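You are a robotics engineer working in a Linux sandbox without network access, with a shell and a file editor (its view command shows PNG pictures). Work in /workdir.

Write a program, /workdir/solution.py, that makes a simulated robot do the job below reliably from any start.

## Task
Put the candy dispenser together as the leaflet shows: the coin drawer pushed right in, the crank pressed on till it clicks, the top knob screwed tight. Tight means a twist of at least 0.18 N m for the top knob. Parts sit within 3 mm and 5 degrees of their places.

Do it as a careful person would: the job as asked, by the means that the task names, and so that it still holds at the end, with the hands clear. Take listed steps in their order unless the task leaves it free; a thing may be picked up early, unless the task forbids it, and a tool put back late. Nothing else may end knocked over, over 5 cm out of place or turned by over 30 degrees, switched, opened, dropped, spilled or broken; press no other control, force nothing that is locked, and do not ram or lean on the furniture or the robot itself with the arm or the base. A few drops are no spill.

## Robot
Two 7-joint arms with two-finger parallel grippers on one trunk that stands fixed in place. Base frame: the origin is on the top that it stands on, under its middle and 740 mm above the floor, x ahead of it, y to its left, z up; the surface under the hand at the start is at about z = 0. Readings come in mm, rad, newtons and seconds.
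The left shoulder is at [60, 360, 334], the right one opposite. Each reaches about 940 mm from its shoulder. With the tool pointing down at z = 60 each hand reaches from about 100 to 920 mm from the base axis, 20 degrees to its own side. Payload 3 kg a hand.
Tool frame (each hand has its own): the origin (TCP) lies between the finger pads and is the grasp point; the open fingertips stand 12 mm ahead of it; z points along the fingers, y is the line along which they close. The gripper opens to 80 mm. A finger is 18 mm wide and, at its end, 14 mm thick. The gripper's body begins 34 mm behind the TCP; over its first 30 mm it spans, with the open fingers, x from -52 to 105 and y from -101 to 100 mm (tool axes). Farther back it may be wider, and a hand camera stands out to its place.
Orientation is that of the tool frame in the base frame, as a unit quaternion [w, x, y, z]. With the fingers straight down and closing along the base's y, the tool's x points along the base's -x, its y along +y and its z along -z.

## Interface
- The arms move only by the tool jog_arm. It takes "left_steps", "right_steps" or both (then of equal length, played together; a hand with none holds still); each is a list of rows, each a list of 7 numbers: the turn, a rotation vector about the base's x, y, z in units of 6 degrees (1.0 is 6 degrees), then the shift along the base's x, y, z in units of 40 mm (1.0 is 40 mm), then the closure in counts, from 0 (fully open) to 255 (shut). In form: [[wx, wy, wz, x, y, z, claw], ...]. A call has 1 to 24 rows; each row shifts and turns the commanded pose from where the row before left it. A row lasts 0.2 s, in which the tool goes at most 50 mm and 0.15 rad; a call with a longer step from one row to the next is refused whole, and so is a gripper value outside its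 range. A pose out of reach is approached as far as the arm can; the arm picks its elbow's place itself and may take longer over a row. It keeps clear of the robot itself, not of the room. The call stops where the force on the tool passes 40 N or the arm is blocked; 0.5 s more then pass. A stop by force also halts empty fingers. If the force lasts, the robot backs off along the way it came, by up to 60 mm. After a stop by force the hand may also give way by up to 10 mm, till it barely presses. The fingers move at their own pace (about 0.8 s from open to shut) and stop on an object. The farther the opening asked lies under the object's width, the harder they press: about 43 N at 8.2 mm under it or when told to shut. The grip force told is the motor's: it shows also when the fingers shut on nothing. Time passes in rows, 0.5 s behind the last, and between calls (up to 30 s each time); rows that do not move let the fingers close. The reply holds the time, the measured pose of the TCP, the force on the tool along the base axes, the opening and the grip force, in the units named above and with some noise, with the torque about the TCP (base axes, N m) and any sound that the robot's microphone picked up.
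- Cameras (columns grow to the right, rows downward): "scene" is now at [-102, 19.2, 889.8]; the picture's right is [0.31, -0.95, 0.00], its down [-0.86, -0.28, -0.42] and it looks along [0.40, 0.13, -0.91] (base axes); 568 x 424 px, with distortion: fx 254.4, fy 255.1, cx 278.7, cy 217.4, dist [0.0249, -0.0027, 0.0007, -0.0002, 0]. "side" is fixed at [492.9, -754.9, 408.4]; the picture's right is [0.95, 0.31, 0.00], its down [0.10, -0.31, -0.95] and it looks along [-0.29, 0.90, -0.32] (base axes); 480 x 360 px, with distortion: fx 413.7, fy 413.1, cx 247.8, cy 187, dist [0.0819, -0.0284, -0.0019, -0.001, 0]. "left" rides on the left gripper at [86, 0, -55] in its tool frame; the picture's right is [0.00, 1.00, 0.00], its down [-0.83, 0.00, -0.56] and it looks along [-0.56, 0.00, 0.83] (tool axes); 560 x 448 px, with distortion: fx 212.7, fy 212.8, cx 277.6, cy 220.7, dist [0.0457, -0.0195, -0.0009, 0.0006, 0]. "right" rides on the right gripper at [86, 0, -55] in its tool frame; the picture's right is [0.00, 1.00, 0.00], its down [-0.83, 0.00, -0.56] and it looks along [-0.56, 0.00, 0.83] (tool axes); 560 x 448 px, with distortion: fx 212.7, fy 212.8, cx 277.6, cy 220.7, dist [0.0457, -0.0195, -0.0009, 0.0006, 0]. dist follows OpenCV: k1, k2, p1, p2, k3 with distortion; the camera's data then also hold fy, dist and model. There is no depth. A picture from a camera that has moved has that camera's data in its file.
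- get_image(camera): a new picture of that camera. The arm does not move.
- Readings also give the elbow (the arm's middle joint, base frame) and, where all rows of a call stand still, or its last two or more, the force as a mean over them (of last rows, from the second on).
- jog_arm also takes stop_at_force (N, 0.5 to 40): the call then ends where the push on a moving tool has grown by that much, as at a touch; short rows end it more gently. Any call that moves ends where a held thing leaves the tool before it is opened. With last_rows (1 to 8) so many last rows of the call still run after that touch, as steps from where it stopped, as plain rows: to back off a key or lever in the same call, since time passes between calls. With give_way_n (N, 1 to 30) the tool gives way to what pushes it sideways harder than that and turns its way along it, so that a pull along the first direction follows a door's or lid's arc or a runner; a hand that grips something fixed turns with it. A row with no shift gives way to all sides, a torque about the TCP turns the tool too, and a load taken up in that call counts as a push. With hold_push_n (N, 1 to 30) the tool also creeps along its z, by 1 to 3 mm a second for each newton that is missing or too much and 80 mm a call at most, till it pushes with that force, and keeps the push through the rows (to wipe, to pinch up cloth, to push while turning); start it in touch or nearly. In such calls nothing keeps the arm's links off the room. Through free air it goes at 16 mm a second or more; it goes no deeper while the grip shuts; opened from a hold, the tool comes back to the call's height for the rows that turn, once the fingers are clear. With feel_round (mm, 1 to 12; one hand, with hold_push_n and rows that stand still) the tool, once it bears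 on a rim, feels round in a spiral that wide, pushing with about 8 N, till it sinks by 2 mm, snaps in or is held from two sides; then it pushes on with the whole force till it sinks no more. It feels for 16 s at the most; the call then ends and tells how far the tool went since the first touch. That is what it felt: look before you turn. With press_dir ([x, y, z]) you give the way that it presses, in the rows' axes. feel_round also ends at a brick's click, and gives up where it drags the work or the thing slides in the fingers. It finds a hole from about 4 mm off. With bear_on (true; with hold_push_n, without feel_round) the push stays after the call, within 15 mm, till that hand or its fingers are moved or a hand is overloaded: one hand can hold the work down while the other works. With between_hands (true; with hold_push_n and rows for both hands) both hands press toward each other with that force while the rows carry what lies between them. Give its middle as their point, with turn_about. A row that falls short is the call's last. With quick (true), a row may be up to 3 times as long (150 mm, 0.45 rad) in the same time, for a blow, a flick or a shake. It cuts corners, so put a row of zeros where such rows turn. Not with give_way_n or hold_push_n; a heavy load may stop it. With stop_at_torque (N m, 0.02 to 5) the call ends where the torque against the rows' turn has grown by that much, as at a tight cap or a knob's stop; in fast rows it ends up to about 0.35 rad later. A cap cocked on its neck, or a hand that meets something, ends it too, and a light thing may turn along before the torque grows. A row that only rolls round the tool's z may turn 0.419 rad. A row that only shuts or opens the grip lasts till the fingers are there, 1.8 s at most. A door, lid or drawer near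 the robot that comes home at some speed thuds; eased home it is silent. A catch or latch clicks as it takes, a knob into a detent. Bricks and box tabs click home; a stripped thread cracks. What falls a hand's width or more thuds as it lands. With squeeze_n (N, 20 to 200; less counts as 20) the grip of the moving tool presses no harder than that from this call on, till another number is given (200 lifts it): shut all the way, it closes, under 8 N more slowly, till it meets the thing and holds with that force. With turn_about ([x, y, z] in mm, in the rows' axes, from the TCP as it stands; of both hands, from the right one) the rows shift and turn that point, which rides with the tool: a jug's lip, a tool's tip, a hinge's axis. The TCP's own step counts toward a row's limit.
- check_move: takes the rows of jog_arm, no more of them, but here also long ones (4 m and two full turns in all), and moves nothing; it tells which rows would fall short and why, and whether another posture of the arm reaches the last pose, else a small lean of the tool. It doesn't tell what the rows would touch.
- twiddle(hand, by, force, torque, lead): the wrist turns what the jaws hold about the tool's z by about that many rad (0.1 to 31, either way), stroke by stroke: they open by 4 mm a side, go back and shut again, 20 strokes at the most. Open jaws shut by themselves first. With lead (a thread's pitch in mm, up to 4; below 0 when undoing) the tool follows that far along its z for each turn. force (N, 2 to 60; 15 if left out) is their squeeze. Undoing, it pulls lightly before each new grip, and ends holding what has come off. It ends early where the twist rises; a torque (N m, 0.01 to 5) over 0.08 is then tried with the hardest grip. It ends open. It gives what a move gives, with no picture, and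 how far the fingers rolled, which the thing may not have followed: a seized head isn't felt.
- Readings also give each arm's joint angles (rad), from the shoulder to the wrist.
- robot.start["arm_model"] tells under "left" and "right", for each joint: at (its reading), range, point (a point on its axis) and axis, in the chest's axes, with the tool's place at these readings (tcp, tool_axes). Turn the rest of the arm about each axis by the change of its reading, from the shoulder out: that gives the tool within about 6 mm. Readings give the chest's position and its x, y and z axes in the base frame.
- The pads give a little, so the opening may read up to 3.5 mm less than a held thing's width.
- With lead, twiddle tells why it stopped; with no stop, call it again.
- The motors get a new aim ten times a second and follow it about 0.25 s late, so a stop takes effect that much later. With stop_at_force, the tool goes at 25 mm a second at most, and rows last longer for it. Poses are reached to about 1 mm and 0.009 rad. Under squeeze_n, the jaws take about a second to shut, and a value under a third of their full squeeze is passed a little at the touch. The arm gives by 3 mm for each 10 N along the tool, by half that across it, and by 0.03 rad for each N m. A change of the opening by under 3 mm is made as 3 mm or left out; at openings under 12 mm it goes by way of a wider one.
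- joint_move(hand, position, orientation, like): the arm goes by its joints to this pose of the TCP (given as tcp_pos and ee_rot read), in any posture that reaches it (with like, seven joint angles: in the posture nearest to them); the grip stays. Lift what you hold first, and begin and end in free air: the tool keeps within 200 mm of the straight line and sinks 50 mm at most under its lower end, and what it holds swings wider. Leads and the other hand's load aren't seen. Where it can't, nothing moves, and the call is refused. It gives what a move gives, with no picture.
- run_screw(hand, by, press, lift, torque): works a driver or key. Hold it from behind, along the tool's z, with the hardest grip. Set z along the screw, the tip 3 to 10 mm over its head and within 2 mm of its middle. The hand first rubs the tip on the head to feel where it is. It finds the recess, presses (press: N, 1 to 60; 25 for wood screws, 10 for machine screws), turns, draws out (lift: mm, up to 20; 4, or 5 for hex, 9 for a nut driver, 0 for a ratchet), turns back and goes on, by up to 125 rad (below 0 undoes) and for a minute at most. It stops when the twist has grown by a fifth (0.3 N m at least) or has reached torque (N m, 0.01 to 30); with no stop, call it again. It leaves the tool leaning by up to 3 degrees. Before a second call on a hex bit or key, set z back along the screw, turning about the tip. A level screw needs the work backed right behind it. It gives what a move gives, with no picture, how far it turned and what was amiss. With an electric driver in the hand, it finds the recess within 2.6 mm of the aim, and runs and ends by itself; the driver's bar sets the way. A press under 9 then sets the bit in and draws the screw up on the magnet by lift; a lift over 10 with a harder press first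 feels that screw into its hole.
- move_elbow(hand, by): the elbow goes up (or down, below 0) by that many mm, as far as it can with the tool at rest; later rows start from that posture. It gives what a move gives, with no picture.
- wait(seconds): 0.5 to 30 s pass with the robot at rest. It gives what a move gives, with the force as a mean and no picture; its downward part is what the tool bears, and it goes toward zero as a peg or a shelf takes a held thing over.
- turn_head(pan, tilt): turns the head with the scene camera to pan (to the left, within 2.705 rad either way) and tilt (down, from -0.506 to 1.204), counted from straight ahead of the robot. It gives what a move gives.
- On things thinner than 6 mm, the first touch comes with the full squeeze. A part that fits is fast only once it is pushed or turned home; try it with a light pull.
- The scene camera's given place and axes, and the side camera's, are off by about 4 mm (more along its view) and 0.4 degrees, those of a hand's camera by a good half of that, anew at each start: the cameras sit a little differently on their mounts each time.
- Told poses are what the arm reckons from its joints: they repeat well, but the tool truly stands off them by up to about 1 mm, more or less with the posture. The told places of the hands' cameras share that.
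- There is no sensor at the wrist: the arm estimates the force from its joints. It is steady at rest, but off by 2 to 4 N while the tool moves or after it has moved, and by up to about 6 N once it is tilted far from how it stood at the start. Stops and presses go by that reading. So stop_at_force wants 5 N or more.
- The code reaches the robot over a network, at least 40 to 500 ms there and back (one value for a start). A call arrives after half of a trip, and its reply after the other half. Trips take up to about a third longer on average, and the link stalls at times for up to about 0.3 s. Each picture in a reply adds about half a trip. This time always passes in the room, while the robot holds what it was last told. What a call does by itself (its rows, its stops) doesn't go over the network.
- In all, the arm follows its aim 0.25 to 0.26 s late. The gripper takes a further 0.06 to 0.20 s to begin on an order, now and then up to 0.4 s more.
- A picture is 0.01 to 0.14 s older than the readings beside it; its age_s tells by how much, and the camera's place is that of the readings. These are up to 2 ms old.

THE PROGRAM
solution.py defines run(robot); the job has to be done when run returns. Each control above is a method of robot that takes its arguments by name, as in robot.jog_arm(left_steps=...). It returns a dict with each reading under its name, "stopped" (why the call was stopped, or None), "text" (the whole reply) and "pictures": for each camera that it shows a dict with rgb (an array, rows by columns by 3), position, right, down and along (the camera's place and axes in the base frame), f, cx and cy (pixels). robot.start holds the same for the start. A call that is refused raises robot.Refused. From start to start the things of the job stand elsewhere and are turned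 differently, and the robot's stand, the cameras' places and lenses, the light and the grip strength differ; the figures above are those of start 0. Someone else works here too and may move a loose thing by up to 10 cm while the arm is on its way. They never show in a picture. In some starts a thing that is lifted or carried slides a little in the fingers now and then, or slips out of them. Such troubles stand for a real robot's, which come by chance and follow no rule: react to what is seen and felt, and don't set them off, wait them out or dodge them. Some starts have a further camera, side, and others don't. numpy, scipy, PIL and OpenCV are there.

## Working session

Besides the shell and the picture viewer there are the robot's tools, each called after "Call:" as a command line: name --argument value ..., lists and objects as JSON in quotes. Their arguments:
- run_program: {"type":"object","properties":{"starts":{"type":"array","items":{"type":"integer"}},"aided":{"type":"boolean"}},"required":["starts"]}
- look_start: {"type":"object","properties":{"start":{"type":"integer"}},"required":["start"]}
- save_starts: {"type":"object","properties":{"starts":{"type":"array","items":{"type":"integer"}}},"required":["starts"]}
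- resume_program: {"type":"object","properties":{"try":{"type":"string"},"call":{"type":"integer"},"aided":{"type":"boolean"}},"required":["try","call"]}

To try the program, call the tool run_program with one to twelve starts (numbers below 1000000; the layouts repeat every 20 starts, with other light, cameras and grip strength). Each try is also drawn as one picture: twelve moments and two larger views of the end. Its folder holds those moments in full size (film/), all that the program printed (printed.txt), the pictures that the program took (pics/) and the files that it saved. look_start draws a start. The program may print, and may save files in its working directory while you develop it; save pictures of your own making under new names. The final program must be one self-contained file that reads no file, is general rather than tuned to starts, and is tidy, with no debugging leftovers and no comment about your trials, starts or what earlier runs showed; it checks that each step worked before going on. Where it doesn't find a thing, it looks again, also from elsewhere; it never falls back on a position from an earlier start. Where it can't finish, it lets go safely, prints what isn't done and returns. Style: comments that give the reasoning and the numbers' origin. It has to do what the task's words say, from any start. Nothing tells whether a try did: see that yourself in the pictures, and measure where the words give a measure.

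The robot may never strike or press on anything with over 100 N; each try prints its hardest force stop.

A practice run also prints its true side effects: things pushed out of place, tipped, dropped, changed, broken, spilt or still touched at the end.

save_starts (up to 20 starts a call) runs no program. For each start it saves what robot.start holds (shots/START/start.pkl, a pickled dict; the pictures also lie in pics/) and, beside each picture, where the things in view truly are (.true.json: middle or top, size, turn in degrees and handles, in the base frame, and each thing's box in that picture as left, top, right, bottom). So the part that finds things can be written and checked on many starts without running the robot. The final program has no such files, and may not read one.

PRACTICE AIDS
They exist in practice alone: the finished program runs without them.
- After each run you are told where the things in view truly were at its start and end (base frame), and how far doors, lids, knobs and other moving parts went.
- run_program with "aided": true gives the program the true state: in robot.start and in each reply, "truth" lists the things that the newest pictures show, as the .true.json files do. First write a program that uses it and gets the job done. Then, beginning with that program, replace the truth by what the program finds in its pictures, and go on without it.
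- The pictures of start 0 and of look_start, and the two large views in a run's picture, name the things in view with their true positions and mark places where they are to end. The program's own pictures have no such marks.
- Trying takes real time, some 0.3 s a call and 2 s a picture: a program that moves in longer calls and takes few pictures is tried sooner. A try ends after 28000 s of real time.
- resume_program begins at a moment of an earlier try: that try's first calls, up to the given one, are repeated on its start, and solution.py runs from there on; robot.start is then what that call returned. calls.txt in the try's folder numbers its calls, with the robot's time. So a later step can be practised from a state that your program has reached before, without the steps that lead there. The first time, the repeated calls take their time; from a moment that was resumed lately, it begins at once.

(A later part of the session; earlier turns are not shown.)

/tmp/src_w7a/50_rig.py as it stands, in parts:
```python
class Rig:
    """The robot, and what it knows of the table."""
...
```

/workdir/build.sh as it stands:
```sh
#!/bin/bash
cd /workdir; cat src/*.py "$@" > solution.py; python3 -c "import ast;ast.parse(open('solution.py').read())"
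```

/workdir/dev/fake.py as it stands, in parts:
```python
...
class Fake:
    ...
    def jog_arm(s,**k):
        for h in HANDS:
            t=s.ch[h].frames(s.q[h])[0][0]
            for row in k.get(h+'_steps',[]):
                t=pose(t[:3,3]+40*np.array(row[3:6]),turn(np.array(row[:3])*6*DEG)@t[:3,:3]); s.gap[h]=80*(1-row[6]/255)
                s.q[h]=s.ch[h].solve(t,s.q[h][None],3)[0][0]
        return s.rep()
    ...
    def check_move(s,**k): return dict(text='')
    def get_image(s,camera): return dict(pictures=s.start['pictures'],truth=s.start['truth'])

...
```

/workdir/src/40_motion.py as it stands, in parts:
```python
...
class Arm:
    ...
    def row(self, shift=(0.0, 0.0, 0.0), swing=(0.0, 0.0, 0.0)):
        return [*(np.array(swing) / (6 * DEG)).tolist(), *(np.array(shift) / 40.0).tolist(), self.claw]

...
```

```bash
cd /workdir && diff -rq src /tmp/src_w7a; cat src/27_finding.py
```

```text
Files src/30_arms.py and /tmp/src_w7a/30_arms.py differ
Files src/40_motion.py and /tmp/src_w7a/40_motion.py differ
Files src/50_rig.py and /tmp/src_w7a/50_rig.py differ


# ---------------------------------------------------------------------------
# Finding things: each has a pattern of colours that is slid over maps of the table
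# ---------------------------------------------------------------------------

CELL = 3.0                                       # of the maps
WORKSPACE = np.array([[-60.0, -780.0], [720.0, 780.0]])


def ramp(value, low, high):
    return np.clip((value - low) / (high - low), 0.0, 1.0)


def table_colour(view, logs):
    """The table's own colour throughout the picture: its sheen makes it paler in places."""
    ground = np.stack(np.meshgrid(np.arange(60, 620, 8), np.arange(-560, 561, 8), [0]), -1).reshape(-1, 3)
    pixels = view.pixels(ground)
    samples = view.sample(pixels[view.inside(pixels) & ~view.hidden(ground)][None], logs)[0]
    greenness = samples[:, 1] - samples[:, ::2].mean(1)
    usual = np.median(samples[greenness > 0.6 * np.percentile(greenness, 85)], 0)
    small = cv2.resize(logs, None, fx=1 / 8, fy=1 / 8, interpolation=cv2.INTER_AREA) - usual
    local = np.zeros_like(small)
    for _ in range(4):
        off = small - local
        like = (np.abs(off[..., ::2] - off[..., 1:2]).max(2) < 0.04) & (np.abs(off[..., 1]) < 0.4)
        weight = np.repeat(like[..., None], 3, 2).astype(np.float32)
        local = cv2.GaussianBlur(weight * small, (0, 0), 5.0) / (cv2.GaussianBlur(weight, (0, 0), 5.0) + 0.03)
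    return usual + cv2.resize(local, logs.shape[1::-1])


def colour_kinds(view):
    """How well each pixel goes with each kind of surface, from 0 to 1.

    Light and colour cast differ, so colours are taken against the table's, in logarithms.
    """
    logs = np.log(view.smooth + 4.0)
    logs -= table_colour(view, logs)
    bright, redder, bluer = logs[..., 1], logs[..., 0] - logs[..., 1], logs[..., 2] - logs[..., 1]
    red = ramp(redder, 0.5, 0.9)
    yellow = ramp(redder - bluer, 0.2, 0.45) * (1 - red) * ramp(bright, -0.8, -0.45)
    plain = (1 - red) * (1 - yellow)
    # Shadows darken the table but leave it green; where it is very dark or very bright, hue tells nothing.
    neutral = plain * np.max([ramp(redder + bluer, 0.08, 0.22), ramp(bright, 0.45, 0.7), ramp(-bright, 1.2, 1.6)], 0)
    return dict(red=red, yellow=yellow, table=plain - neutral, black=neutral * ramp(-bright, 0.05, 0.35),
                grey=neutral * ramp(bright, -0.8, -0.45), white=neutral * ramp(bright, -0.05, 0.25),
                haze=plain * ramp(bright, -0.8, -0.45) * ramp(bluer, 0.005, 0.07))


def hoops(*radii):
    return np.array([radius * level(angle)[:2] for radius in radii
                     for angle in np.linspace(0.0, 2 * math.pi, max(6, round(radius)), endpoint=False)])


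def patch(x0, x1, y0, y1):
    return np.array([(x, y) for x in np.arange(x0, x1 + 0.1, CELL) for y in np.arange(y0, y1 + 0.1, CELL)])


def both_sides(points):
    return np.concatenate([points, points * [1.0, -1.0]])


def quarters(kind, z, points):
    """Clues that ask for the kind on every side: the edge of a large thing would satisfy half of a whole hoop."""
    side = 2 * (points[:, 0] > 0) + (points[:, 1] > 0)
    return [(kind, z, points[side == k], True) for k in range(4)]


def spokes(first, half):
    return np.array([radius * level((first + third + side) * DEG)[:2]
                     for third in (0, 120, 240) for side in (-half, 0, half) for radius in (21, 27)])


class Pattern:
    """A way for a thing to lie. `rest` is its pose then, `turns` are the bearings that differ.

    Each clue gives a kind of surface, the height and the points at which it is looked for,
    and whether it must be there or must not.
    """

    def __init__(self, clues, turns=(0.0,), rest=None):
        self.clues, self.turns, self.rest = clues, np.array(turns) * DEG, pose() if rest is None else rest


ALL_ROUND = range(0, 360, 10)
PATTERNS = {   # the large ones first, since what is found hides what lies behind it
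    "base": [Pattern([("red", 120, hoops(24, 38, 48), True), ("red", 120, hoops(70, 88), False)])],
    "leaflet": [Pattern([("white", 0, patch(-204, 204, -91, -82), True), ("table", 0, patch(-204, 204, -111, -102), True),
                         *(("table", 0, patch(side * 228 - 12, side * 228 + 12, -105, -90), True) for side in (-1, 1))],
                        range(0, 360, 3))],
    "dome": [Pattern([("red", 8, hoops(20, 32, 42), True), ("table", 8, hoops(54, 60), True)])],
    "guard": [Pattern([("yellow", 0, hoops(37), True), ("yellow", 0, spokes(60, 9), True),
                       ("yellow", 0, np.concatenate([spokes(0, 28), hoops(47)]), False)], range(0, 120, 8))],
    "wheel": [Pattern([("white", 8, hoops(37), True), ("white", 8, spokes(60, 22), True),
                       ("white", 8, spokes(0, 14), False), ("table", 8, hoops(50), True)], range(0, 120, 8))],
    "gasket": [Pattern([("black", 8, hoops(44.5), True), ("table", 8, hoops(15, 30), True), ("table", 8, hoops(58), True)])],
    "drawer": [Pattern([("black", 16, patch(-51, 0, -26, 26), True), ("black", 16, patch(8, 23, -4.5, 4.5), True),
                        ("table", 16, both_sides(patch(12, 27, 16, 31)), True),
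                        ("table", 16, np.concatenate([both_sides(patch(-51, -9, 37, 40)), patch(-65, -62, -27, 27)]), True)],
                       ALL_ROUND)],
    "ring": [Pattern([("grey", 8, hoops(37.6), True), ("table", 8, hoops(8, 16, 25), True), ("table", 8, hoops(50), True)])],
    "globe": [Pattern([*quarters("haze", 50, hoops(38, 46, 54)), ("table", 50, hoops(76, 86), True)])],
    "knob": [Pattern([("grey", 22, hoops(3, 7, 10), True), *quarters("table", 22, hoops(20, 23, 27))])],
    "crank": [Pattern([("grey", 16, patch(6, 9, -19.5, 19.5), True), ("grey", 16, patch(-9, -3, -3, 3), True),
                       ("table", 16, both_sides(patch(-12, -6, 15, 24)), True), ("table", 16, patch(20, 23, -24, 24), True),
                       ("table", 16, both_sides(patch(0, 15, 31, 34)), True), ("table", 16, patch(-27, -21, -12, 12), True)],
                      ALL_ROUND, pose([-13.0, 0.0, 11.7], turn(11 * DEG * ASIDE))),   # it lies with its hub raised
              Pattern([("grey", 28, patch(-3, 3, -19.5, 19.5), True), ("grey", 28, both_sides(patch(-3, 3, 15, 21)), True),
                       *(("table", 28, patch(side * 15 - 1.5, side * 15 + 1.5, -24, 24), True) for side in (-1, 1)),
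                       *(("table", 28, patch(-6, 6, side * 32 - 1.5, side * 32 + 1.5), True) for side in (-1, 1))],
                      range(0, 180, 10), pose(rotation=turn(-90 * DEG * ASIDE)))],    # or stands on its hub
}


# The score from which a find is trusted: between the best false and the worst true one in survey pictures.
CLEAR = dict(base=0.5, leaflet=0.45, dome=0.6, guard=0.45, wheel=0.58, gasket=0.5, drawer=0.55, ring=0.6,
             globe=0.25, knob=0.58, crank=0.58)


class Maps:
    """What the views show on level planes over a part of the table."""

    def __init__(self, views, bounds=WORKSPACE):
        self.views = views
        self.cells = np.stack(np.meshgrid(*(np.arange(low, high, CELL) for low, high in bounds.T), [0.0], indexing="ij"),
                              -1)[:, :, 0]
        self.kinds = [colour_kinds(view) for view in views]
        self.blocks, self.planes = [], {}

    def hide(self, blocks):
        """From now on, leave out what lies in or behind these blocks."""
        self.blocks += [(*row[:5], row[5] + 6.0, row[6]) for row in blocks]   # their places are not known better

    def plane(self, z):
        """For each view, the cells' pixels and how much it counts there: most where it looks straight down."""
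        points = self.cells + z * UP
        sparse = points[1::3, 1::3]

        def share(hidden):
            return cv2.resize(1.0 - hidden.reshape(sparse.shape[:2]).astype(np.float32), points.shape[1::-1])

        if z not in self.planes:
            pixels = [view.pixels(points) for view in self.views]
            self.planes[z] = pixels, [share(view.hidden(sparse.reshape(-1, 3), margin=3.0)) * view.inside(at)
                                      * unit(view.eye - points)[..., 2].astype(np.float32) ** 4
                                      for view, at in zip(self.views, pixels)], 0
        pixels, weights, done = self.planes[z]
        weights = [weight * share(behind_blocks(sparse.reshape(-1, 3), view.eye, self.blocks[done:]))
                   for view, weight in zip(self.views, weights)]
        self.planes[z] = pixels, weights, len(self.blocks)
        return pixels, weights

    def layer(self, kind, z):
        """The weighted sum of that kind over the views, and the sum of the weights."""
        pixels, weights = self.plane(z)
        return (sum(weight * view.sample(at, kinds[kind])
                    for view, kinds, at, weight in zip(self.views, self.kinds, pixels, weights)), sum(weights))

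    def find(self, name, allowed):
        """The pose at which the thing's pattern fits best among the allowed cells; its support is 1 at best."""
        best = Fit(None, 0.0, 0)
        for pattern in PATTERNS[name]:
            layers = {(kind, z): self.layer(kind, z) for kind, z in {clue[:2] for clue in pattern.clues}}
            for angle in pattern.turns:
                score = allowed.astype(np.float32)
                for kind, z, points, wanted in pattern.clues:
                    offsets = np.round(points @ spin(angle)[:2, :2].T / CELL).astype(int)
                    half = np.abs(offsets).max(0)
                    kernel = np.zeros(2 * half + 1, np.float32)
                    np.add.at(kernel, tuple((offsets + half).T), 1.0 / len(offsets))
                    there, seen = (cv2.filter2D(image, -1, kernel, borderType=cv2.BORDER_CONSTANT)
                                   for image in layers[kind, z])
                    share = (there + 0.02 * (kind == "table")) / (seen + 0.03)   # what is not seen may well be table
                    score *= share if wanted else 1 - share
                cell = np.unravel_index(np.argmax(score), score.shape)
                if score[cell] > best.support:
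                    best = Fit(pose(self.cells[cell], spin(angle)) @ pattern.rest, float(score[cell]), 0)
        return best

    def table(self):
        """The corners of the table's top: the hull of the largest green patch."""
        there, seen = self.layer("table", 0)
        green = cv2.morphologyEx((there > 0.6 * seen + 0.02).astype(np.uint8), cv2.MORPH_OPEN, np.ones((9, 9), np.uint8))
        _, labels, stats, _ = cv2.connectedComponentsWithStats(green)
        patch_cells = self.cells[labels == 1 + np.argmax(stats[1:, cv2.CC_STAT_AREA])]
        return cv2.convexHull(patch_cells[:, :2].astype(np.float32))[:, 0]


def depth_within(corners, points):
    """How far inside a convex polygon the points are."""
    sides = unit(np.roll(corners, -1, 0) - corners)
    inward = sides[:, ::-1] * [-1.0, 1.0]
    return (points[..., :2] @ inward.T - (corners * inward).sum(1)).min(-1)
```

```bash
cd /workdir && ls runs/031_start120 | head -80 | tr '\n' ' '; awk '$1>=290 && $1<=340' runs/031_start120/full.txt | cut -c1-220; cat dev/mkres.py dev/res.py; cat dev/state.py | cut -c1-300 | head -30
```

```text
calls.txt film film.png full.txt pics printed.txt solution.py v001.pkl v002.pkl v003.pkl v004.pkl v005.pkl v006.pkl v007.pkl v008.pkl v009.pkl v010.pkl v011.pkl v012.pkl v013.pkl v014.pkl v015.pkl v016.pkl v017.pkl v018.pkl v019.pkl v020.pkl v021.pkl v022.pkl v023.pkl v024.pkl v025.pkl v026.pkl v027.pkl v028.pkl v029.pkl v030.pkl v031.pkl v032.pkl v033.pkl v034.pkl v035.pkl v036.pkl v037.pkl v038.pkl v039.pkl v040.pkl v041.pkl v042.pkl 294.1 v21 joint_move right   | pos [442.0, -91.2, 596.1] F [0.2, 2.3, 1.4] M [-0.19, 0.18, -0.02] gap 0.0 | 
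297.9 v21 joint_move right   | pos [230.0, -35.0, 331.8] F [-0.6, 2.1, 0.3] M [-0.07, 0.14, 0.07] gap 0.0 | 
299.5 v21 jog_arm right 3 rows d=[ 0.  -0.  -0.1] claw 32  | pos [230.1, -34.9, 331.7] F [-0.6, 2.0, 0.4] M [-0.06, 0.14, 0.09] gap 69.9 | 
302.1 v22 jog_arm right 4 rows d=[  -0.1   -0.1 -159. ] claw 32  | pos [229.7, -35.9, 172.3] F [-0.4, 1.1, 2.7] M [0.01, 0.16, 0.04] gap 69.9 | 
303.8 v22 jog_arm right 5 rows d=[  0.3 -51.6 -90.6] claw 32  | pos [229.9, -87.2, 82.1] F [0.2, 1.6, 0.7] M [-0.17, 0.3, 0.06] gap 69.9 | 
306.1 v23 jog_arm right 5 rows d=[ -2.6 -18.9 -34.1] claw 32  | pos [227.7, -105.9, 47.6] F [-0.2, 2.5, 0.9] M [-0.19, 0.34, -0.03] gap 69.9 | 
309.3 v23 jog_arm right 12 rows d=[ -0.4 -13.2 -22.1] claw 32 {'stop_at_force': 8.0} | pos [228.0, -118.8, 25.9] F [1.6, 2.6, 1.0] M [-0.42, 0.33, -0.07] gap 69.9 | 
310.7 v23 jog_arm right 3 rows d=[-0.7 -0.3 -0.4] claw 32  | pos [227.0, -119.4, 25.9] F [1.2, 2.7, 0.7] M [-0.26, 0.29, -0.06] gap 69.9 | 
312.0 v23 jog_arm right 3 rows d=[ 0.3  0.3 -0.4] claw 32  | pos [227.4, -119.0, 25.1] F [0.8, 2.6, 0.3] M [-0.28, 0.22, 0.07] gap 69.9 | 
313.4 v23 jog_arm right 3 rows d=[-0.1 -0.1  0.4] claw 32  | pos [227.5, -119.0, 25.0] F [0.2, 2.1, 0.6] M [-0.23, 0.28, -0.01] gap 69.9 | 
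315.2 v23 jog_arm right 1 rows d=[0. 0. 0.] claw 255  | pos [227.5, -119.0, 25.0] F [0.3, 2.1, 1.0] M [-0.23, 0.29, -0.01] gap 46.0 | 
319.7 v23 jog_arm right 18 rows d=[  2.6  84.1 324. ] claw 255  | pos [229.5, -35.6, 348.9] F [-1.6, 2.4, -1.0] M [-0.19, 0.08, -0.02] gap 46.0 | 
322.2 v23 joint_move right   | pos [235.4, -34.2, 331.9] F [-1.1, 1.1, 1.1] M [-0.07, 0.02, 0.09] gap 46.0 | 
324.1 v23 jog_arm right 4 rows d=[   0.6    0.1 -159.8] claw 255  | pos [236.4, -35.0, 172.1] F [0.2, 2.6, 0.7] M [-0.23, 0.3, -0.01] gap 46.0 | 
325.4 v23 jog_arm right 3 rows d=[ -5.8 -51.5 -90.9] claw 255  | pos [230.3, -86.5, 80.5] F [0.3, 2.1, 1.0] M [-0.25, 0.18, -0.05] gap 46.0 | 
327.2 v23 jog_arm right 5 rows d=[ -1.6 -19.5 -32.5] claw 255  | pos [228.5, -105.8, 48.4] F [-0.4, 2.8, 2.0] M [-0.2, -0.01, 0.17] gap 46.0 | 
330.4 v23 jog_arm right 12 rows d=[ -1.2 -13.2 -22.9] claw 255 {'stop_at_force': 8.0} | pos [228.2, -118.7, 25.2] F [-0.4, 1.4, 2.0] M [-0.04, 0.17, 0.33] gap 46.0 | 
331.5 v23 jog_arm right 1 rows d=[0. 0. 0.] claw 51  | pos [228.2, -118.7, 25.2] F [-0.6, 1.9, 1.3] M [-0.15, 0.22, 0.27] gap 63.8 | 
335.9 v23 jog_arm right 18 rows d=[  7.2  84.5 306.7] claw 51  | pos [235.4, -34.2, 331.5] F [-1.5, 1.4, 0.4] M [-0.17, 0.02, 0.17] gap 63.8 | 
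# usage: mkres.py RUN VIEW [until] [pushed] [prep code]   -> writes dev/state.py
import sys,pickle,glob,numpy as np
run,view=sys.argv[1],int(sys.argv[2]); until=sys.argv[3] if len(sys.argv)>3 else None
pushed=len(sys.argv)>4 and sys.argv[4]=='1'; prep=sys.argv[5] if len(sys.argv)>5 else 'pass'
d=pickle.load(open('/workdir/runs/%s/v%03d.pkl'%(run,view),'rb')); mounts={}
for f in sorted(glob.glob('/workdir/runs/%s/v*.pkl'%run)):
    e=pickle.load(open(f,'rb'))
    n=e.get('arm') or ('right' if e['other'][0][0][1]>0 else 'left')
    mounts[n]=(np.linalg.inv(e['tool'])@e['camera']).tolist()
st=dict(table=d['table'].tolist(),places={k:v.tolist() for k,v in d['places'].items()},built=d['built'],mounts=mounts,held=None if d['held'] is None else d['held'].tolist(),holds=d['holds'])
open('/workdir/dev/state.py','w').write('\nSTATE=%r\nUNTIL=%r\nPUSHED=%r\ndef PREP(rig):\n    %s\n'%(st,until,pushed,prep))
print(d['built'],list(d['places']),d['holds'],list(mounts))

# resume helper: rebuild the rig's knowledge from a saved view, and go on with the steps from there
def restore(robot,run_dir,view,mounts=None):
    rig=Rig(robot); d=STATE
    rig.table=np.array(d['table'],np.float32); rig.places={k:np.array(v) for k,v in d['places'].items()}; rig.built=list(d['built'])
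    for a in rig.arms: a.mount=np.array(d['mounts'][a.name])
    return rig
def run(robot):
    rig=restore(robot,None,None)
    PREP(rig)
    steps=[("placing the base", place_base)] if 'drawer' not in rig.built else []
    for name, part in PARTS.items():
        steps.append((f"putting on the {part.title}", lambda rig, name=name: put_on(rig, name)))
        if name == "drawer" and not PUSHED: steps.append(("pushing the drawer home", push_drawer))
        if name==UNTIL: break
    else: steps.append(("tightening the knob", tighten_knob))
    for t,s in steps:
        log('STEP',t); persist(rig,s)
    log('END')

STATE={'table': [[705.0, 726.0], [492.0, 744.0], [-54.0, 744.0], [-60.0, 741.0], [-60.0, -261.0], [132.0, -447.0], [477.0, -450.0], [576.0, -450.0], [693.0, -447.0], [705.0, 84.0]], 'places': {'base': [[0.0015888761420057341, 0.9999987377355062, 1.7348987805102979e-09, 261.4496567810676], [-0.999998
UNTIL='crank'
PUSHED=True
def PREP(rig):
    globals()['TRIES']=1
```

```bash
cd /workdir && tail -32 runs/031_start118/printed.txt | cut -c1-330 | head -20; tail -22 runs/031_start118/full.txt | cut -c1-250
```

```text
 399/ 67 v25 SETBACK the right hand did not get where it was sent
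Not done: putting on the crank, putting on the dispensing wheel, putting on the guard plate, putting on the globe gasket, putting on the globe, putting on the top ring, putting on the dome, putting on the top knob, tightening the knob. It failed because the right hand did not get where it was sent.
Traceback (most recent call last):
  File "solution.py", line 2380, in run
    persist(rig, steps[0][1])
    ~~~~~~~^^^^^^^^^^^^^^^^^^
  File "solution.py", line 2366, in persist
    raise Trouble(reason)
<run_path>.Trouble: the right hand did not get where it was sent

During handling of the above exception, another exception occurred:

Traceback (most recent call last):
  File "solution.py", line 2386, in run
    recover(rig)
    ~~~~~~~^^^^^
342.1 v24 jog_arm left 1 rows d=[0. 0. 0.] claw 255  | pos [371.0, 9.3, 245.2] F [2.2, -0.8, 0.1] M [0.35, -0.12, 0.08] gap 5.9 | 
344.5 v24 jog_arm left 8 rows d=[0. 0. 0.] claw 255 {'hold_push_n': 25.0, 'press_dir': [0.0, 0.0, -1.0], 'bear_on': True} | pos [371.1, 9.3, 245.1] F [-6.0, 6.6, 26.1] M [0.41, -0.04, 0.12] gap 5.9 | 
347.3 v25 jog_arm right 7 rows d=[ 15.1 -28.8   0.5] claw 255  | pos [324.6, 90.8, 80.5] F [1.5, 0.5, -0.6] M [-0.09, 0.13, -0.19] gap 45.4 | 
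348.6 v25 jog_arm right 3 rows d=[ 0.7 -0.1 -0.1] claw 255  | pos [325.6, 90.8, 80.6] F [0.7, 0.5, -0.9] M [-0.04, 0.21, -0.01] gap 45.4 | 
350.0 v25 jog_arm right 3 rows d=[-0.3 -0.1 -0.2] claw 255  | pos [325.5, 90.7, 80.5] F [1.6, 0.2, -0.6] M [0.04, 0.25, -0.04] gap 45.4 | 
354.5 v25 jog_arm right 20 rows d=[  9.  -16.6  -0.1] claw 255 {'stop_at_force': 8.0} | pos [332.4, 78.6, 80.5] F [-0.4, 2.1, -0.9] M [-0.05, 0.09, -0.06] gap 45.4 | stopped in row 19 (right hand): the force on the tool changed by as much as was aske
356.4 v25 jog_arm right 6 rows d=[ 2.1 -4.5 -0.1] claw 255 {'stop_at_force': 8.0} | pos [332.2, 77.9, 80.7] F [-3.9, 8.4, -0.3] M [-0.08, 0.19, -0.11] gap 45.4 | 
359.8 v25 jog_arm right 13 rows d=[ 3.9 -7.2  0. ] claw 255 {'stop_at_force': 14.0} | pos [332.8, 74.0, 80.2] F [-7.9, 16.7, -5.5] M [0.04, 0.09, -0.11] gap 45.4 | 
360.9 v25 jog_arm right 1 rows d=[0. 0. 0.] claw 53  | pos [336.6, 68.6, 80.3] F [-1.8, 5.5, -0.3] M [-0.08, 0.24, 0.16] gap 63.3 | 
362.9 v25 jog_arm right 6 rows d=[-19.2  35.1  -0. ] claw 53  | pos [318.4, 101.0, 80.3] F [1.1, 0.2, -0.2] M [0.02, 0.1, -0.17] gap 63.3 | 
364.1 v25 jog_arm left 1 rows d=[0. 0. 0.] claw 115  | pos [371.0, 7.8, 230.8] F [0.6, 0.8, 1.8] M [0.22, 0.07, 0.21] gap 31.6 | stopped in row 1 (left hand): the force on the tool passed its limit at 45 N (the readings are from after the stop); the 
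366.8 v25 jog_arm left 10 rows d=[ 21.5 -10.9 101.2] claw 115  | pos [393.1, -3.8, 332.2] F [-0.3, 0.0, 0.4] M [0.21, 0.02, 0.18] gap 43.7 | 
370.1 v25 joint_move left   | pos [481.5, 380.4, 451.3] F [-2.1, -1.2, 0.2] M [0.36, -0.17, 0.2] gap 43.7 | 
373.0 v25 joint_move left   | pos [290.0, 640.0, 470.1] F [-0.6, -1.2, 0.2] M [0.13, -0.15, 0.22] gap 43.7 | 
377.7 v25 jog_arm right 12 rows d=[ -9.7  20.3 259.4] claw 53  | pos [312.5, 114.9, 242.8] F [1.0, 1.4, -0.7] M [-0.02, -0.11, -0.16] gap 63.3 | 
381.3 v25 jog_arm right 18 rows d=[-3.6  6.3 96.9] claw 53  | pos [312.0, 114.2, 242.9] F [1.1, 1.6, -0.9] M [-0.07, 0.12, -0.08] gap 63.3 | 
384.8 v25 jog_arm right 18 rows d=[-3.1  7.  96.8] claw 53  | pos [311.8, 114.3, 240.5] F [1.9, 0.0, -0.4] M [0.01, 0.13, -0.07] gap 63.3 | 
388.4 v25 jog_arm right 18 rows d=[-2.9  6.9 99.2] claw 53  | pos [312.0, 114.6, 242.9] F [1.2, 0.9, -0.1] M [-0.04, 0.13, -0.16] gap 63.3 | 
391.9 v25 jog_arm right 18 rows d=[-3.1  6.6 96.8] claw 53  | pos [311.5, 115.2, 240.7] F [0.3, 1.3, -1.6] M [-0.19, 0.08, -0.09] gap 63.3 | 
395.5 v25 jog_arm right 18 rows d=[-2.6  6.  99. ] claw 53  | pos [311.7, 113.5, 242.9] F [0.6, 0.9, -0.7] M [-0.11, 0.06, -0.08] gap 63.3 | 
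399.0 v25 jog_arm right 18 rows d=[-2.8  7.7 96.8] claw 53  | pos [312.5, 115.3, 242.1] F [1.2, 0.1, -1.0] M [-0.06, 0.11, -0.2] gap 63.3 | 
402.6 v25 jog_arm right 17 rows d=[-3.6  5.9 97.6] claw 53  | pos [312.1, 114.0, 240.6] F [1.2, 0.5, -1.4] M [-0.2, 0.22, -0.12] gap 63.3 | 
```

```bash
cd /workdir && grep -n "holder" -A8 runs/031_start118/printed.txt | cut -c1-330 | head -40; grep -n "bear_on" -B4 -A22 runs/031_start118/full.txt | cut -c1-250 | head -50
```

```text
50: 328/ 67 v24 holder left lean -25 0.41
51- 344/ 67 v25 base 0.51 348 | true-est [ 0.4  0.5 -0. ] yaw 0
52- 344/ 67 v25 in hand crank 45.40 (0.52, 56, array([-0.3,  0.1,  0.2]), array([-0.2,  0.2,  0.1])) (0.6, 56, array([ 2.9,  0.3, -2.4]), array([-0.9,  7.2,  0.5])) | true-est [-0.8  0.2 -0.9] yaw -0
53- 356/ 67 v25 on pin -3.00 | true-est [-0.6  0.7 -0.3] yaw 0
54- 360/ 67 v25    > heard: snap
55- 360/ 67 v25 push 14.00 True
56- 364/ 67 v25    > stopped in row 1 (left hand): the force on the tool passed its limit at 45 N (the readings are from after the stop); the commanded pose is now the measured one
57- 378/ 67 v25 SETBACK the right hand did not get where it was sent
58- 381/ 67 v25 SETBACK the right hand did not get where it was sent
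123-337.6 v24 jog_arm left 3 rows d=[-0.  -0.3  0.7] claw 115  | pos [370.4, 9.5, 246.5] F [-0.2, 1.6, 0.1] M [0.1, 0.13, 0.17] gap 44.0 | 
124-338.9 v24 jog_arm left 3 rows d=[-0.  -0.1 -0.5] claw 115  | pos [370.4, 9.6, 246.5] F [-1.7, -0.7, 0.3] M [0.28, -0.04, 0.03] gap 44.0 | 
125-340.3 v24 jog_arm left 3 rows d=[-0.  -0.2 -0.5] claw 115  | pos [370.5, 8.5, 245.3] F [-2.6, 0.8, 0.5] M [0.13, -0.16, 0.11] gap 44.0 | 
126-342.1 v24 jog_arm left 1 rows d=[0. 0. 0.] claw 255  | pos [371.0, 9.3, 245.2] F [2.2, -0.8, 0.1] M [0.35, -0.12, 0.08] gap 5.9 | 
127:344.5 v24 jog_arm left 8 rows d=[0. 0. 0.] claw 255 {'hold_push_n': 25.0, 'press_dir': [0.0, 0.0, -1.0], 'bear_on': True} | pos [371.1, 9.3, 245.1] F [-6.0, 6.6, 26.1] M [0.41, -0.04, 0.12] gap 5.9 | 
128-347.3 v25 jog_arm right 7 rows d=[ 15.1 -28.8   0.5] claw 255  | pos [324.6, 90.8, 80.5] F [1.5, 0.5, -0.6] M [-0.09, 0.13, -0.19] gap 45.4 | 
129-348.6 v25 jog_arm right 3 rows d=[ 0.7 -0.1 -0.1] claw 255  | pos [325.6, 90.8, 80.6] F [0.7, 0.5, -0.9] M [-0.04, 0.21, -0.01] gap 45.4 | 
130-350.0 v25 jog_arm right 3 rows d=[-0.3 -0.1 -0.2] claw 255  | pos [325.5, 90.7, 80.5] F [1.6, 0.2, -0.6] M [0.04, 0.25, -0.04] gap 45.4 | 
131-354.5 v25 jog_arm right 20 rows d=[  9.  -16.6  -0.1] claw 255 {'stop_at_force': 8.0} | pos [332.4, 78.6, 80.5] F [-0.4, 2.1, -0.9] M [-0.05, 0.09, -0.06] gap 45.4 | stopped in row 19 (right hand): the force on the tool changed by as much as was 
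132-356.4 v25 jog_arm right 6 rows d=[ 2.1 -4.5 -0.1] claw 255 {'stop_at_force': 8.0} | pos [332.2, 77.9, 80.7] F [-3.9, 8.4, -0.3] M [-0.08, 0.19, -0.11] gap 45.4 | 
133-359.8 v25 jog_arm right 13 rows d=[ 3.9 -7.2  0. ] claw 255 {'stop_at_force': 14.0} | pos [332.8, 74.0, 80.2] F [-7.9, 16.7, -5.5] M [0.04, 0.09, -0.11] gap 45.4 | 
134-360.9 v25 jog_arm right 1 rows d=[0. 0. 0.] claw 53  | pos [336.6, 68.6, 80.3] F [-1.8, 5.5, -0.3] M [-0.08, 0.24, 0.16] gap 63.3 | 
135-362.9 v25 jog_arm right 6 rows d=[-19.2  35.1  -0. ] claw 53  | pos [318.4, 101.0, 80.3] F [1.1, 0.2, -0.2] M [0.02, 0.1, -0.17] gap 63.3 | 
136-364.1 v25 jog_arm left 1 rows d=[0. 0. 0.] claw 115  | pos [371.0, 7.8, 230.8] F [0.6, 0.8, 1.8] M [0.22, 0.07, 0.21] gap 31.6 | stopped in row 1 (left hand): the force on the tool passed its limit at 45 N (the readings are from after the stop); 
137-366.8 v25 jog_arm left 10 rows d=[ 21.5 -10.9 101.2] claw 115  | pos [393.1, -3.8, 332.2] F [-0.3, 0.0, 0.4] M [0.21, 0.02, 0.18] gap 43.7 | 
138-370.1 v25 joint_move left   | pos [481.5, 380.4, 451.3] F [-2.1, -1.2, 0.2] M [0.36, -0.17, 0.2] gap 43.7 | 
139-373.0 v25 joint_move left   | pos [290.0, 640.0, 470.1] F [-0.6, -1.2, 0.2] M [0.13, -0.15, 0.22] gap 43.7 | 
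140-377.7 v25 jog_arm right 12 rows d=[ -9.7  20.3 259.4] claw 53  | pos [312.5, 114.9, 242.8] F [1.0, 1.4, -0.7] M [-0.02, -0.11, -0.16] gap 63.3 | 
141-381.3 v25 jog_arm right 18 rows d=[-3.6  6.3 96.9] claw 53  | pos [312.0, 114.2, 242.9] F [1.1, 1.6, -0.9] M [-0.07, 0.12, -0.08] gap 63.3 | 
142-384.8 v25 jog_arm right 18 rows d=[-3.1  7.  96.8] claw 53  | pos [311.8, 114.3, 240.5] F [1.9, 0.0, -0.4] M [0.01, 0.13, -0.07] gap 63.3 | 
143-388.4 v25 jog_arm right 18 rows d=[-2.9  6.9 99.2] claw 53  | pos [312.0, 114.6, 242.9] F [1.2, 0.9, -0.1] M [-0.04, 0.13, -0.16] gap 63.3 | 
144-391.9 v25 jog_arm right 18 rows d=[-3.1  6.6 96.8] claw 53  | pos [311.5, 115.2, 240.7] F [0.3, 1.3, -1.6] M [-0.19, 0.08, -0.09] gap 63.3 | 
145-395.5 v25 jog_arm right 18 rows d=[-2.6  6.  99. ] claw 53  | pos [311.7, 113.5, 242.9] F [0.6, 0.9, -0.7] M [-0.11, 0.06, -0.08] gap 63.3 | 
146-399.0 v25 jog_arm right 18 rows d=[-2.8  7.7 96.8] claw 53  | pos [312.5, 115.3, 242.1] F [1.2, 0.1, -1.0] M [-0.06, 0.11, -0.2] gap 63.3 | 
147-402.6 v25 jog_arm right 17 rows d=[-3.6  5.9 97.6] claw 53  | pos [312.1, 114.0, 240.6] F [1.2, 0.5, -1.4] M [-0.2, 0.22, -0.12] gap 63.3 | 
```

```bash
cd /workdir && tail -14 runs/031_start118/calls.txt | cut -c1-200; cat > /tmp/p.py <<'E'

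def run(robot):
    rig=Rig(robot); a=rig.arms[1]
    print(a.joints,rig.arms[0].joints,a.tool,a.chain.low,a.chain.high)
    print(robot.check_move(right_steps=[a.row([0,0,100])])['text'])
    print(robot.check_move(right_steps=[a.row([0,0,30]),a.row([40,0,30]),a.row([0,0,40])])['text'])
    r=robot.jog_arm(right_steps=[a.row([0,0,10])]*5); print(r['text'])
    robot.get_image(camera='scene')
E
./build.sh /tmp/p.py
```

```text
175 360.9 s jog_arm
176 362.9 s jog_arm
177 364.1 s jog_arm
178 366.8 s jog_arm
179 370.1 s joint_move
180 373.0 s joint_move
181 377.7 s jog_arm
182 381.3 s jog_arm
183 384.8 s jog_arm
184 388.4 s jog_arm
185 391.9 s jog_arm
186 395.5 s jog_arm
187 399.0 s jog_arm
188 402.6 s jog_arm
```

Call:
resume_program --try "031_start118" --call 181 --aided true

```text
start 118: the program ran to its end; ended at 374 s after 4 calls; force stops 0; side effects: none; picture: runs/033_start118/film.png
truly, at the start (base frame, mm): candy dispenser base middle [371.0, 12.0, 134.0], turned 161.0 degrees; dispensing wheel middle [180.0, 212.0, 11.0], turned 23.0 degrees; guard plate middle [358.0, -271.0, 9.0], turned -139.0 degrees; globe gasket middle [190.0, 90.0, 5.0], turned -9.0 degrees; dispenser globe middle [370.0, 320.0, 53.0], turned 154.0 degrees; top ring middle [237.0, -116.0, 6.0], turned -84.0 degrees; dispenser dome middle [343.0, 528.0, 14.0], turned 153.0 degrees; coin drawer middle [190.0, 444.0, 11.0], turned -159.0 degrees; dispenser crank middle [391.0, -425.0, 9.0], turned -104.0 degrees; top knob middle [103.0, -187.0, 13.0], turned -70.0 degrees; leaflet middle [583.0, -245.0, 133.0], turned -89.0 degrees
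truly, at the end (base frame, mm): candy dispenser base middle [369.0, 9.0, 134.0], turned -150.0 degrees; dispensing wheel middle [180.0, 212.0, 11.0], turned 23.0 degrees; guard plate middle [358.0, -271.0, 9.0], turned -139.0 degrees; globe gasket middle [190.0, 90.0, 5.0], turned -9.0 degrees; dispenser globe middle [370.0, 320.0, 53.0], turned 154.0 degrees; top ring middle [237.0, -116.0, 6.0], turned -84.0 degrees; dispenser dome middle [343.0, 528.0, 14.0], turned 153.0 degrees; coin drawer middle [349.0, 44.0, 20.0], turned -150.0 degrees; dispenser crank middle [304.0, 125.0, 9.0], turned -154.0 degrees; top knob middle [103.0, -187.0, 13.0], turned -70.0 degrees
[ 0.23   0.937  1.382  1.758 -1.122  1.988 -0.253] [-1.77  -0.808  0.606  2.279  0.421  1.573 -0.452] [[ 3.79256647e-01 -8.71895284e-01  3.09778969e-01  3.10800000e+02]
 [-6.66896553e-01 -4.89650113e-01 -5.61686527e-01  1.17700000e+02]
 [ 6.41415141e-01  6.43282219e-03 -7.67167019e-01  2.41700000e+02]
 [ 0.00000000e+00  0.00000000e+00  0.00000000e+00  1.00000000e+00]] [-2.86234 -1.72788 -2.86234  0.10472 -2.86234 -0.57596 -3.64774] [2.86234 1.72788 2.86234 3.03687 2.86234 3.12414 2.07694]
right hand would fall short: row 1 (row 1: the arm would meet the other arm; short by 100.0 mm and 0.0 rad; no clear posture reaches the last pose from here; it does with the tool turned by [0.175, 0.436, -0.244] rad about the base axes)
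right hand would fall short: row 1, 2, 3 (row 1: the arm would meet the other arm; short by 30.0 mm and 0.0 rad; no clear posture reaches the last pose from here; it does with the tool turned by [0.175, 0.436, -0.244] rad about the base axes)
clock: 373.9
left_tcp_pos: [290.0, 640.5, 469.9]
left_ee_rot: [-0.002, -0.422, 0.907, 0.001]
left_wrist_force: [-0.6, -0.7, -0.6]
left_moment: [0.16, -0.18, 0.08]
left_finger_gap: 44.0
left_grip_force: 0.1
left_joint angles: [-1.77, -0.808, 0.606, 2.279, 0.421, 1.573, -0.452]
left_elbow: [142.0, 190.9, 601.1]
right_tcp_pos: [310.5, 117.6, 241.4]
right_ee_rot: [0.175, 0.812, -0.474, 0.294]
right_wrist_force: [0.9, 0.3, -1.7]
right_moment: [-0.07, 0.09, -0.09]
right_finger_gap: 63.3
right_grip_force: 0.1
right_joint angles: [0.232, 0.937, 1.382, 1.759, -1.122, 1.988, -0.251]
right_elbow: [298.1, -221.0, 509.0]
right hand out of reach, approached as far as the arm can: row 1 (row 1: the arm would meet the other arm; short by 10.0 mm and 0.0 rad)
right joints allow a turn about the tool's z of: [0.175, -3.491]
chest position: [-0.2, -0.1, 334.0]
chest axes: [[1.0, 0.0, 0.0], [0.0, 1.0, 0.0], [0.0, 0.0, 1.0]]
head pan, tilt: [0.082, 1.098]
```

```bash
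cd /workdir; grep -h "in hand" runs/02[5-9]*/printed.txt runs/03*/printed.txt | cut -c1-250 | sed 's/array//g' | head -70
```

```text
 318/ 74 v26 in hand crank 45.30 (0.5, 52, ([-0.3,  0. , -0.1]), ([-0.1,  0.1,  0.1])) (0.53, 56, ([ 2.5,  0.3, -2.4]), ([-0.5,  6.4,  0.4])) | true-est [ 1.2  1.  -1.1] yaw -0
 370/ 78 v30 in hand wheel 19.60 (0.7, 128, ([-0.2,  0. , -1.5]), ([-0.1, -0.3, -0. ])) (0.79, 127, ([-0.2,  0.3, -1.6]), ([-2.4, -0.1,  2.8])) | true-est [ 1.  -1.1 -0.1] yaw -5
 418/ 82 v35 in hand guard 20.20 (0.83, 170, ([-1. ,  0. , -0.2]), ([ 0.1,  1.8, -0.1])) (0.83, 170, ([-1. ,  0.2, -0.3]), ([0.4, 2. , 0.1])) | true-est [-1.3 -1.   0.6] yaw 1
 479/ 89 v40 in hand gasket 6.50 (0.6, 122, ([ 2.8, -0.1,  1. ]), ([ 0. , -1.1, -0.4])) (0.72, 122, ([ 3.2, -0.3,  1.5]), ([-0.3, -2. , -0.4])) | true-est [ 2.9 -0.1  2. ]
 484/ 90 v41 in hand gasket 6.50 (0.55, 122, ([ 0.2, -0.1,  0.1]), ([-0. , -0.7, -0.1])) (0.54, 121, ([-0.2, -0.2,  0.8]), ([-0.7, -0.6, -0.4])) | true-est [0.3 1.  0.8]
 515/ 92 v46 in hand globe 66.50 (0.28, 358, ([-0.4, -0.1,  0. ]), ([-0.1, -0.1, -0. ])) (0.29, 358, ([-0.5, -0.4,  0. ]), ([-0.3, -0. , -0. ])) | true-est [ 0.1  0.7 -0. ]
 520/ 93 v47 in hand globe 66.50 (0.35, 357, ([-0. , -0. ,  0.1]), ([-0.1, -0.1, -0. ])) (0.36, 358, ([ 0. , -0.1,  0.1]), ([-0.2, -0.2, -0. ])) | true-est [-0.   0.1  0.3]
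 532/ 94 v49 in hand globe 66.10 (0.33, 356, ([0.1, 0. , 2.4]), ([0.1, 0.3, 0. ])) (0.33, 356, ([ 1.6, -0.2,  2.4]), ([ 0., -1.,  0.])) | true-est [ 0.7 -0.1 -2.5]
 537/ 94 v50 in hand globe 66.10 (0.33, 356, ([-0.1,  0. ,  0.1]), ([-0. ,  0.1,  0. ])) (0.33, 356, ([-0.1,  0. ,  0.1]), ([-0. ,  0.1,  0. ])) | true-est [-0.2 -0.1  0.5]
 577/ 97 v55 in hand ring 6.50 (0.67, 107, ([ 0.9, -0.1,  0.1]), ([-0.1, -0.1, -0.1])) (0.69, 107, ([ 1.1, -0.4, -0.3]), ([ 0. ,  0. , -0.1])) | true-est [0.1 0.2 0. ]
 580/ 98 v56 in hand ring 6.30 (0.61, 107, ([ 0., -0.,  0.]), ([-0., -0., -0.])) (0.61, 107, ([ 0.2, -0.3, -0.4]), ([ 0.1,  0.1, -0. ])) | true-est [ 0.8 -0.4 -0.3]
 617/100 v61 in hand dome 26.60 (0.79, 98, ([-0.9,  0.1,  0.2]), ([ 0.3, -0.1,  0. ])) (0.8, 98, ([-0.9,  0.2,  0.2]), ([0.5, 0. , 0. ])) | true-est [-0.2 -0.6  0.4]
 658/104 v66 in hand knob 26.60 (0.63, 66, ([-0.1,  0.1, -0.8]), ([ 0.1, -0.1,  0. ])) (0.58, 66, ([-1.5,  0.1,  0.6]), ([ 0.8, -3.9,  0. ])) | true-est [ 0.5 -0.5 -0.4]
 364/ 74 v28 in hand crank 45.40 (0.69, 53, ([-0.4, -0. ,  0.6]), ([ 0. ,  0.4, -0. ])) (0.67, 56, ([-4.4,  0.4,  5.2]), ([ -0.1, -20.3,  -0.1])) | true-est [ 0.3 -0.4 -1. ] yaw -0
 428/ 78 v32 in hand wheel 20.20 (0.85, 131, ([ 0.5,  0.1, -0.1]), ([-0.1, -0.9, -0.1])) (0.86, 132, ([ 0.6,  0.1, -0.2]), ([-0.3, -0.9,  0.1])) | true-est [0.5 0.1 0.2] yaw 0
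 485/ 81 v37 in hand guard 21.20 (0.78, 157, ([-0.8, -0.1,  0.6]), ([ 0. ,  0.7, -0.1])) (0.81, 157, ([-0.9, -0.3,  0.5]), ([-0.3,  0.9, -0.4])) | true-est [ 0.1  0.4 -0.2] yaw 1
 546/ 84 v42 in hand gasket 6.80 (0.78, 123, ([1.5, 0.2, 0.5]), ([-0.2, -1.5, -0.4])) (0.84, 124, ([1.6, 0.1, 1.5]), ([-0.9, -2.2, -0.3])) | true-est [-1.5 -0.2  1.7]
 552/ 85 v43 in hand gasket 6.80 (0.72, 126, ([0.2, 0.1, 0.3]), ([-0. , -0.7, -0. ])) (0.75, 124, ([0.3, 0.3, 0.1]), ([ 0.4, -0.9, -0. ])) | true-est [0.5 0.  0.2]
 596/ 87 v48 in hand globe 66.60 (0.37, 359, ([-0.1,  0. , -0.1]), ([ 0.2, -0.1, -0. ])) (0.37, 360, ([-1.3,  0.3, -0.2]), ([ 0.4,  0.9, -0. ])) | true-est [0.4 0.3 0.2]
 602/ 87 v49 in hand globe 66.60 (0.31, 359, ([0., 0., 0.]), ([ 0.,  0., -0.])) (0.32, 359, ([-0.1,  0.1,  0.1]), ([ 0.1,  0.1, -0. ])) | true-est [ 0.  -0.1  0. ]
 695/101 v56 in hand ring 5.60 (0.56, 106, ([ 0.4, -0.1,  0.3]), ([-0.3, -0.7, -0. ])) (0.58, 106, ([ 0.3, -0. ,  0.7]), ([-0.5, -0.7, -0. ])) | true-est [0.1 1.2 0. ]
 700/101 v57 in hand ring 5.60 (0.64, 106, ([ 0. , -0.1,  0.3]), ([-0.1,  0.4, -0. ])) (0.67, 106, ([ 0.3, -0.7, -0.5]), ([ 0.2,  0.7, -0.4])) | true-est [0.1 0.2 0.3]
 740/105 v62 in hand dome 26.60 (0.74, 98, ([-0.6,  0.1,  0.4]), ([ 0. , -0.1,  0. ])) (0.74, 98, ([-0.7,  0.1,  0.5]), ([ 0.1,  0.4, -0. ])) | true-est [-0.3 -0.4 -0.6]
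 344/ 67 v25 in hand crank 45.40 (0.52, 56, ([-0.3,  0.1,  0.2]), ([-0.2,  0.2,  0.1])) (0.6, 56, ([ 2.9,  0.3, -2.4]), ([-0.9,  7.2,  0.5])) | true-est [-0.8  0.2 -0.9] yaw -0
 366/104 v27 in hand crank 45.40 (0.56, 56, ([-1.2, -0. , -0.1]), ([ 0.1,  0.6, -0.1])) (0.59, 56, ([-2. ,  0.2,  0.5]), ([ 0.6, -0.5, -0.3])) | true-est [ 1.1  0.7 -0.4] yaw 1
 657/120 v42 in hand crank 45.20 (0.42, 52, ([-1.1, -0. ,  0.7]), ([ 0.2, -0.6, -0.1])) (0.62, 56, ([-1. , -0.8,  0.3]), ([ 0.8, -7.7, -0.6])) | true-est [-0.4 -0.8 -1.9] yaw -0
```

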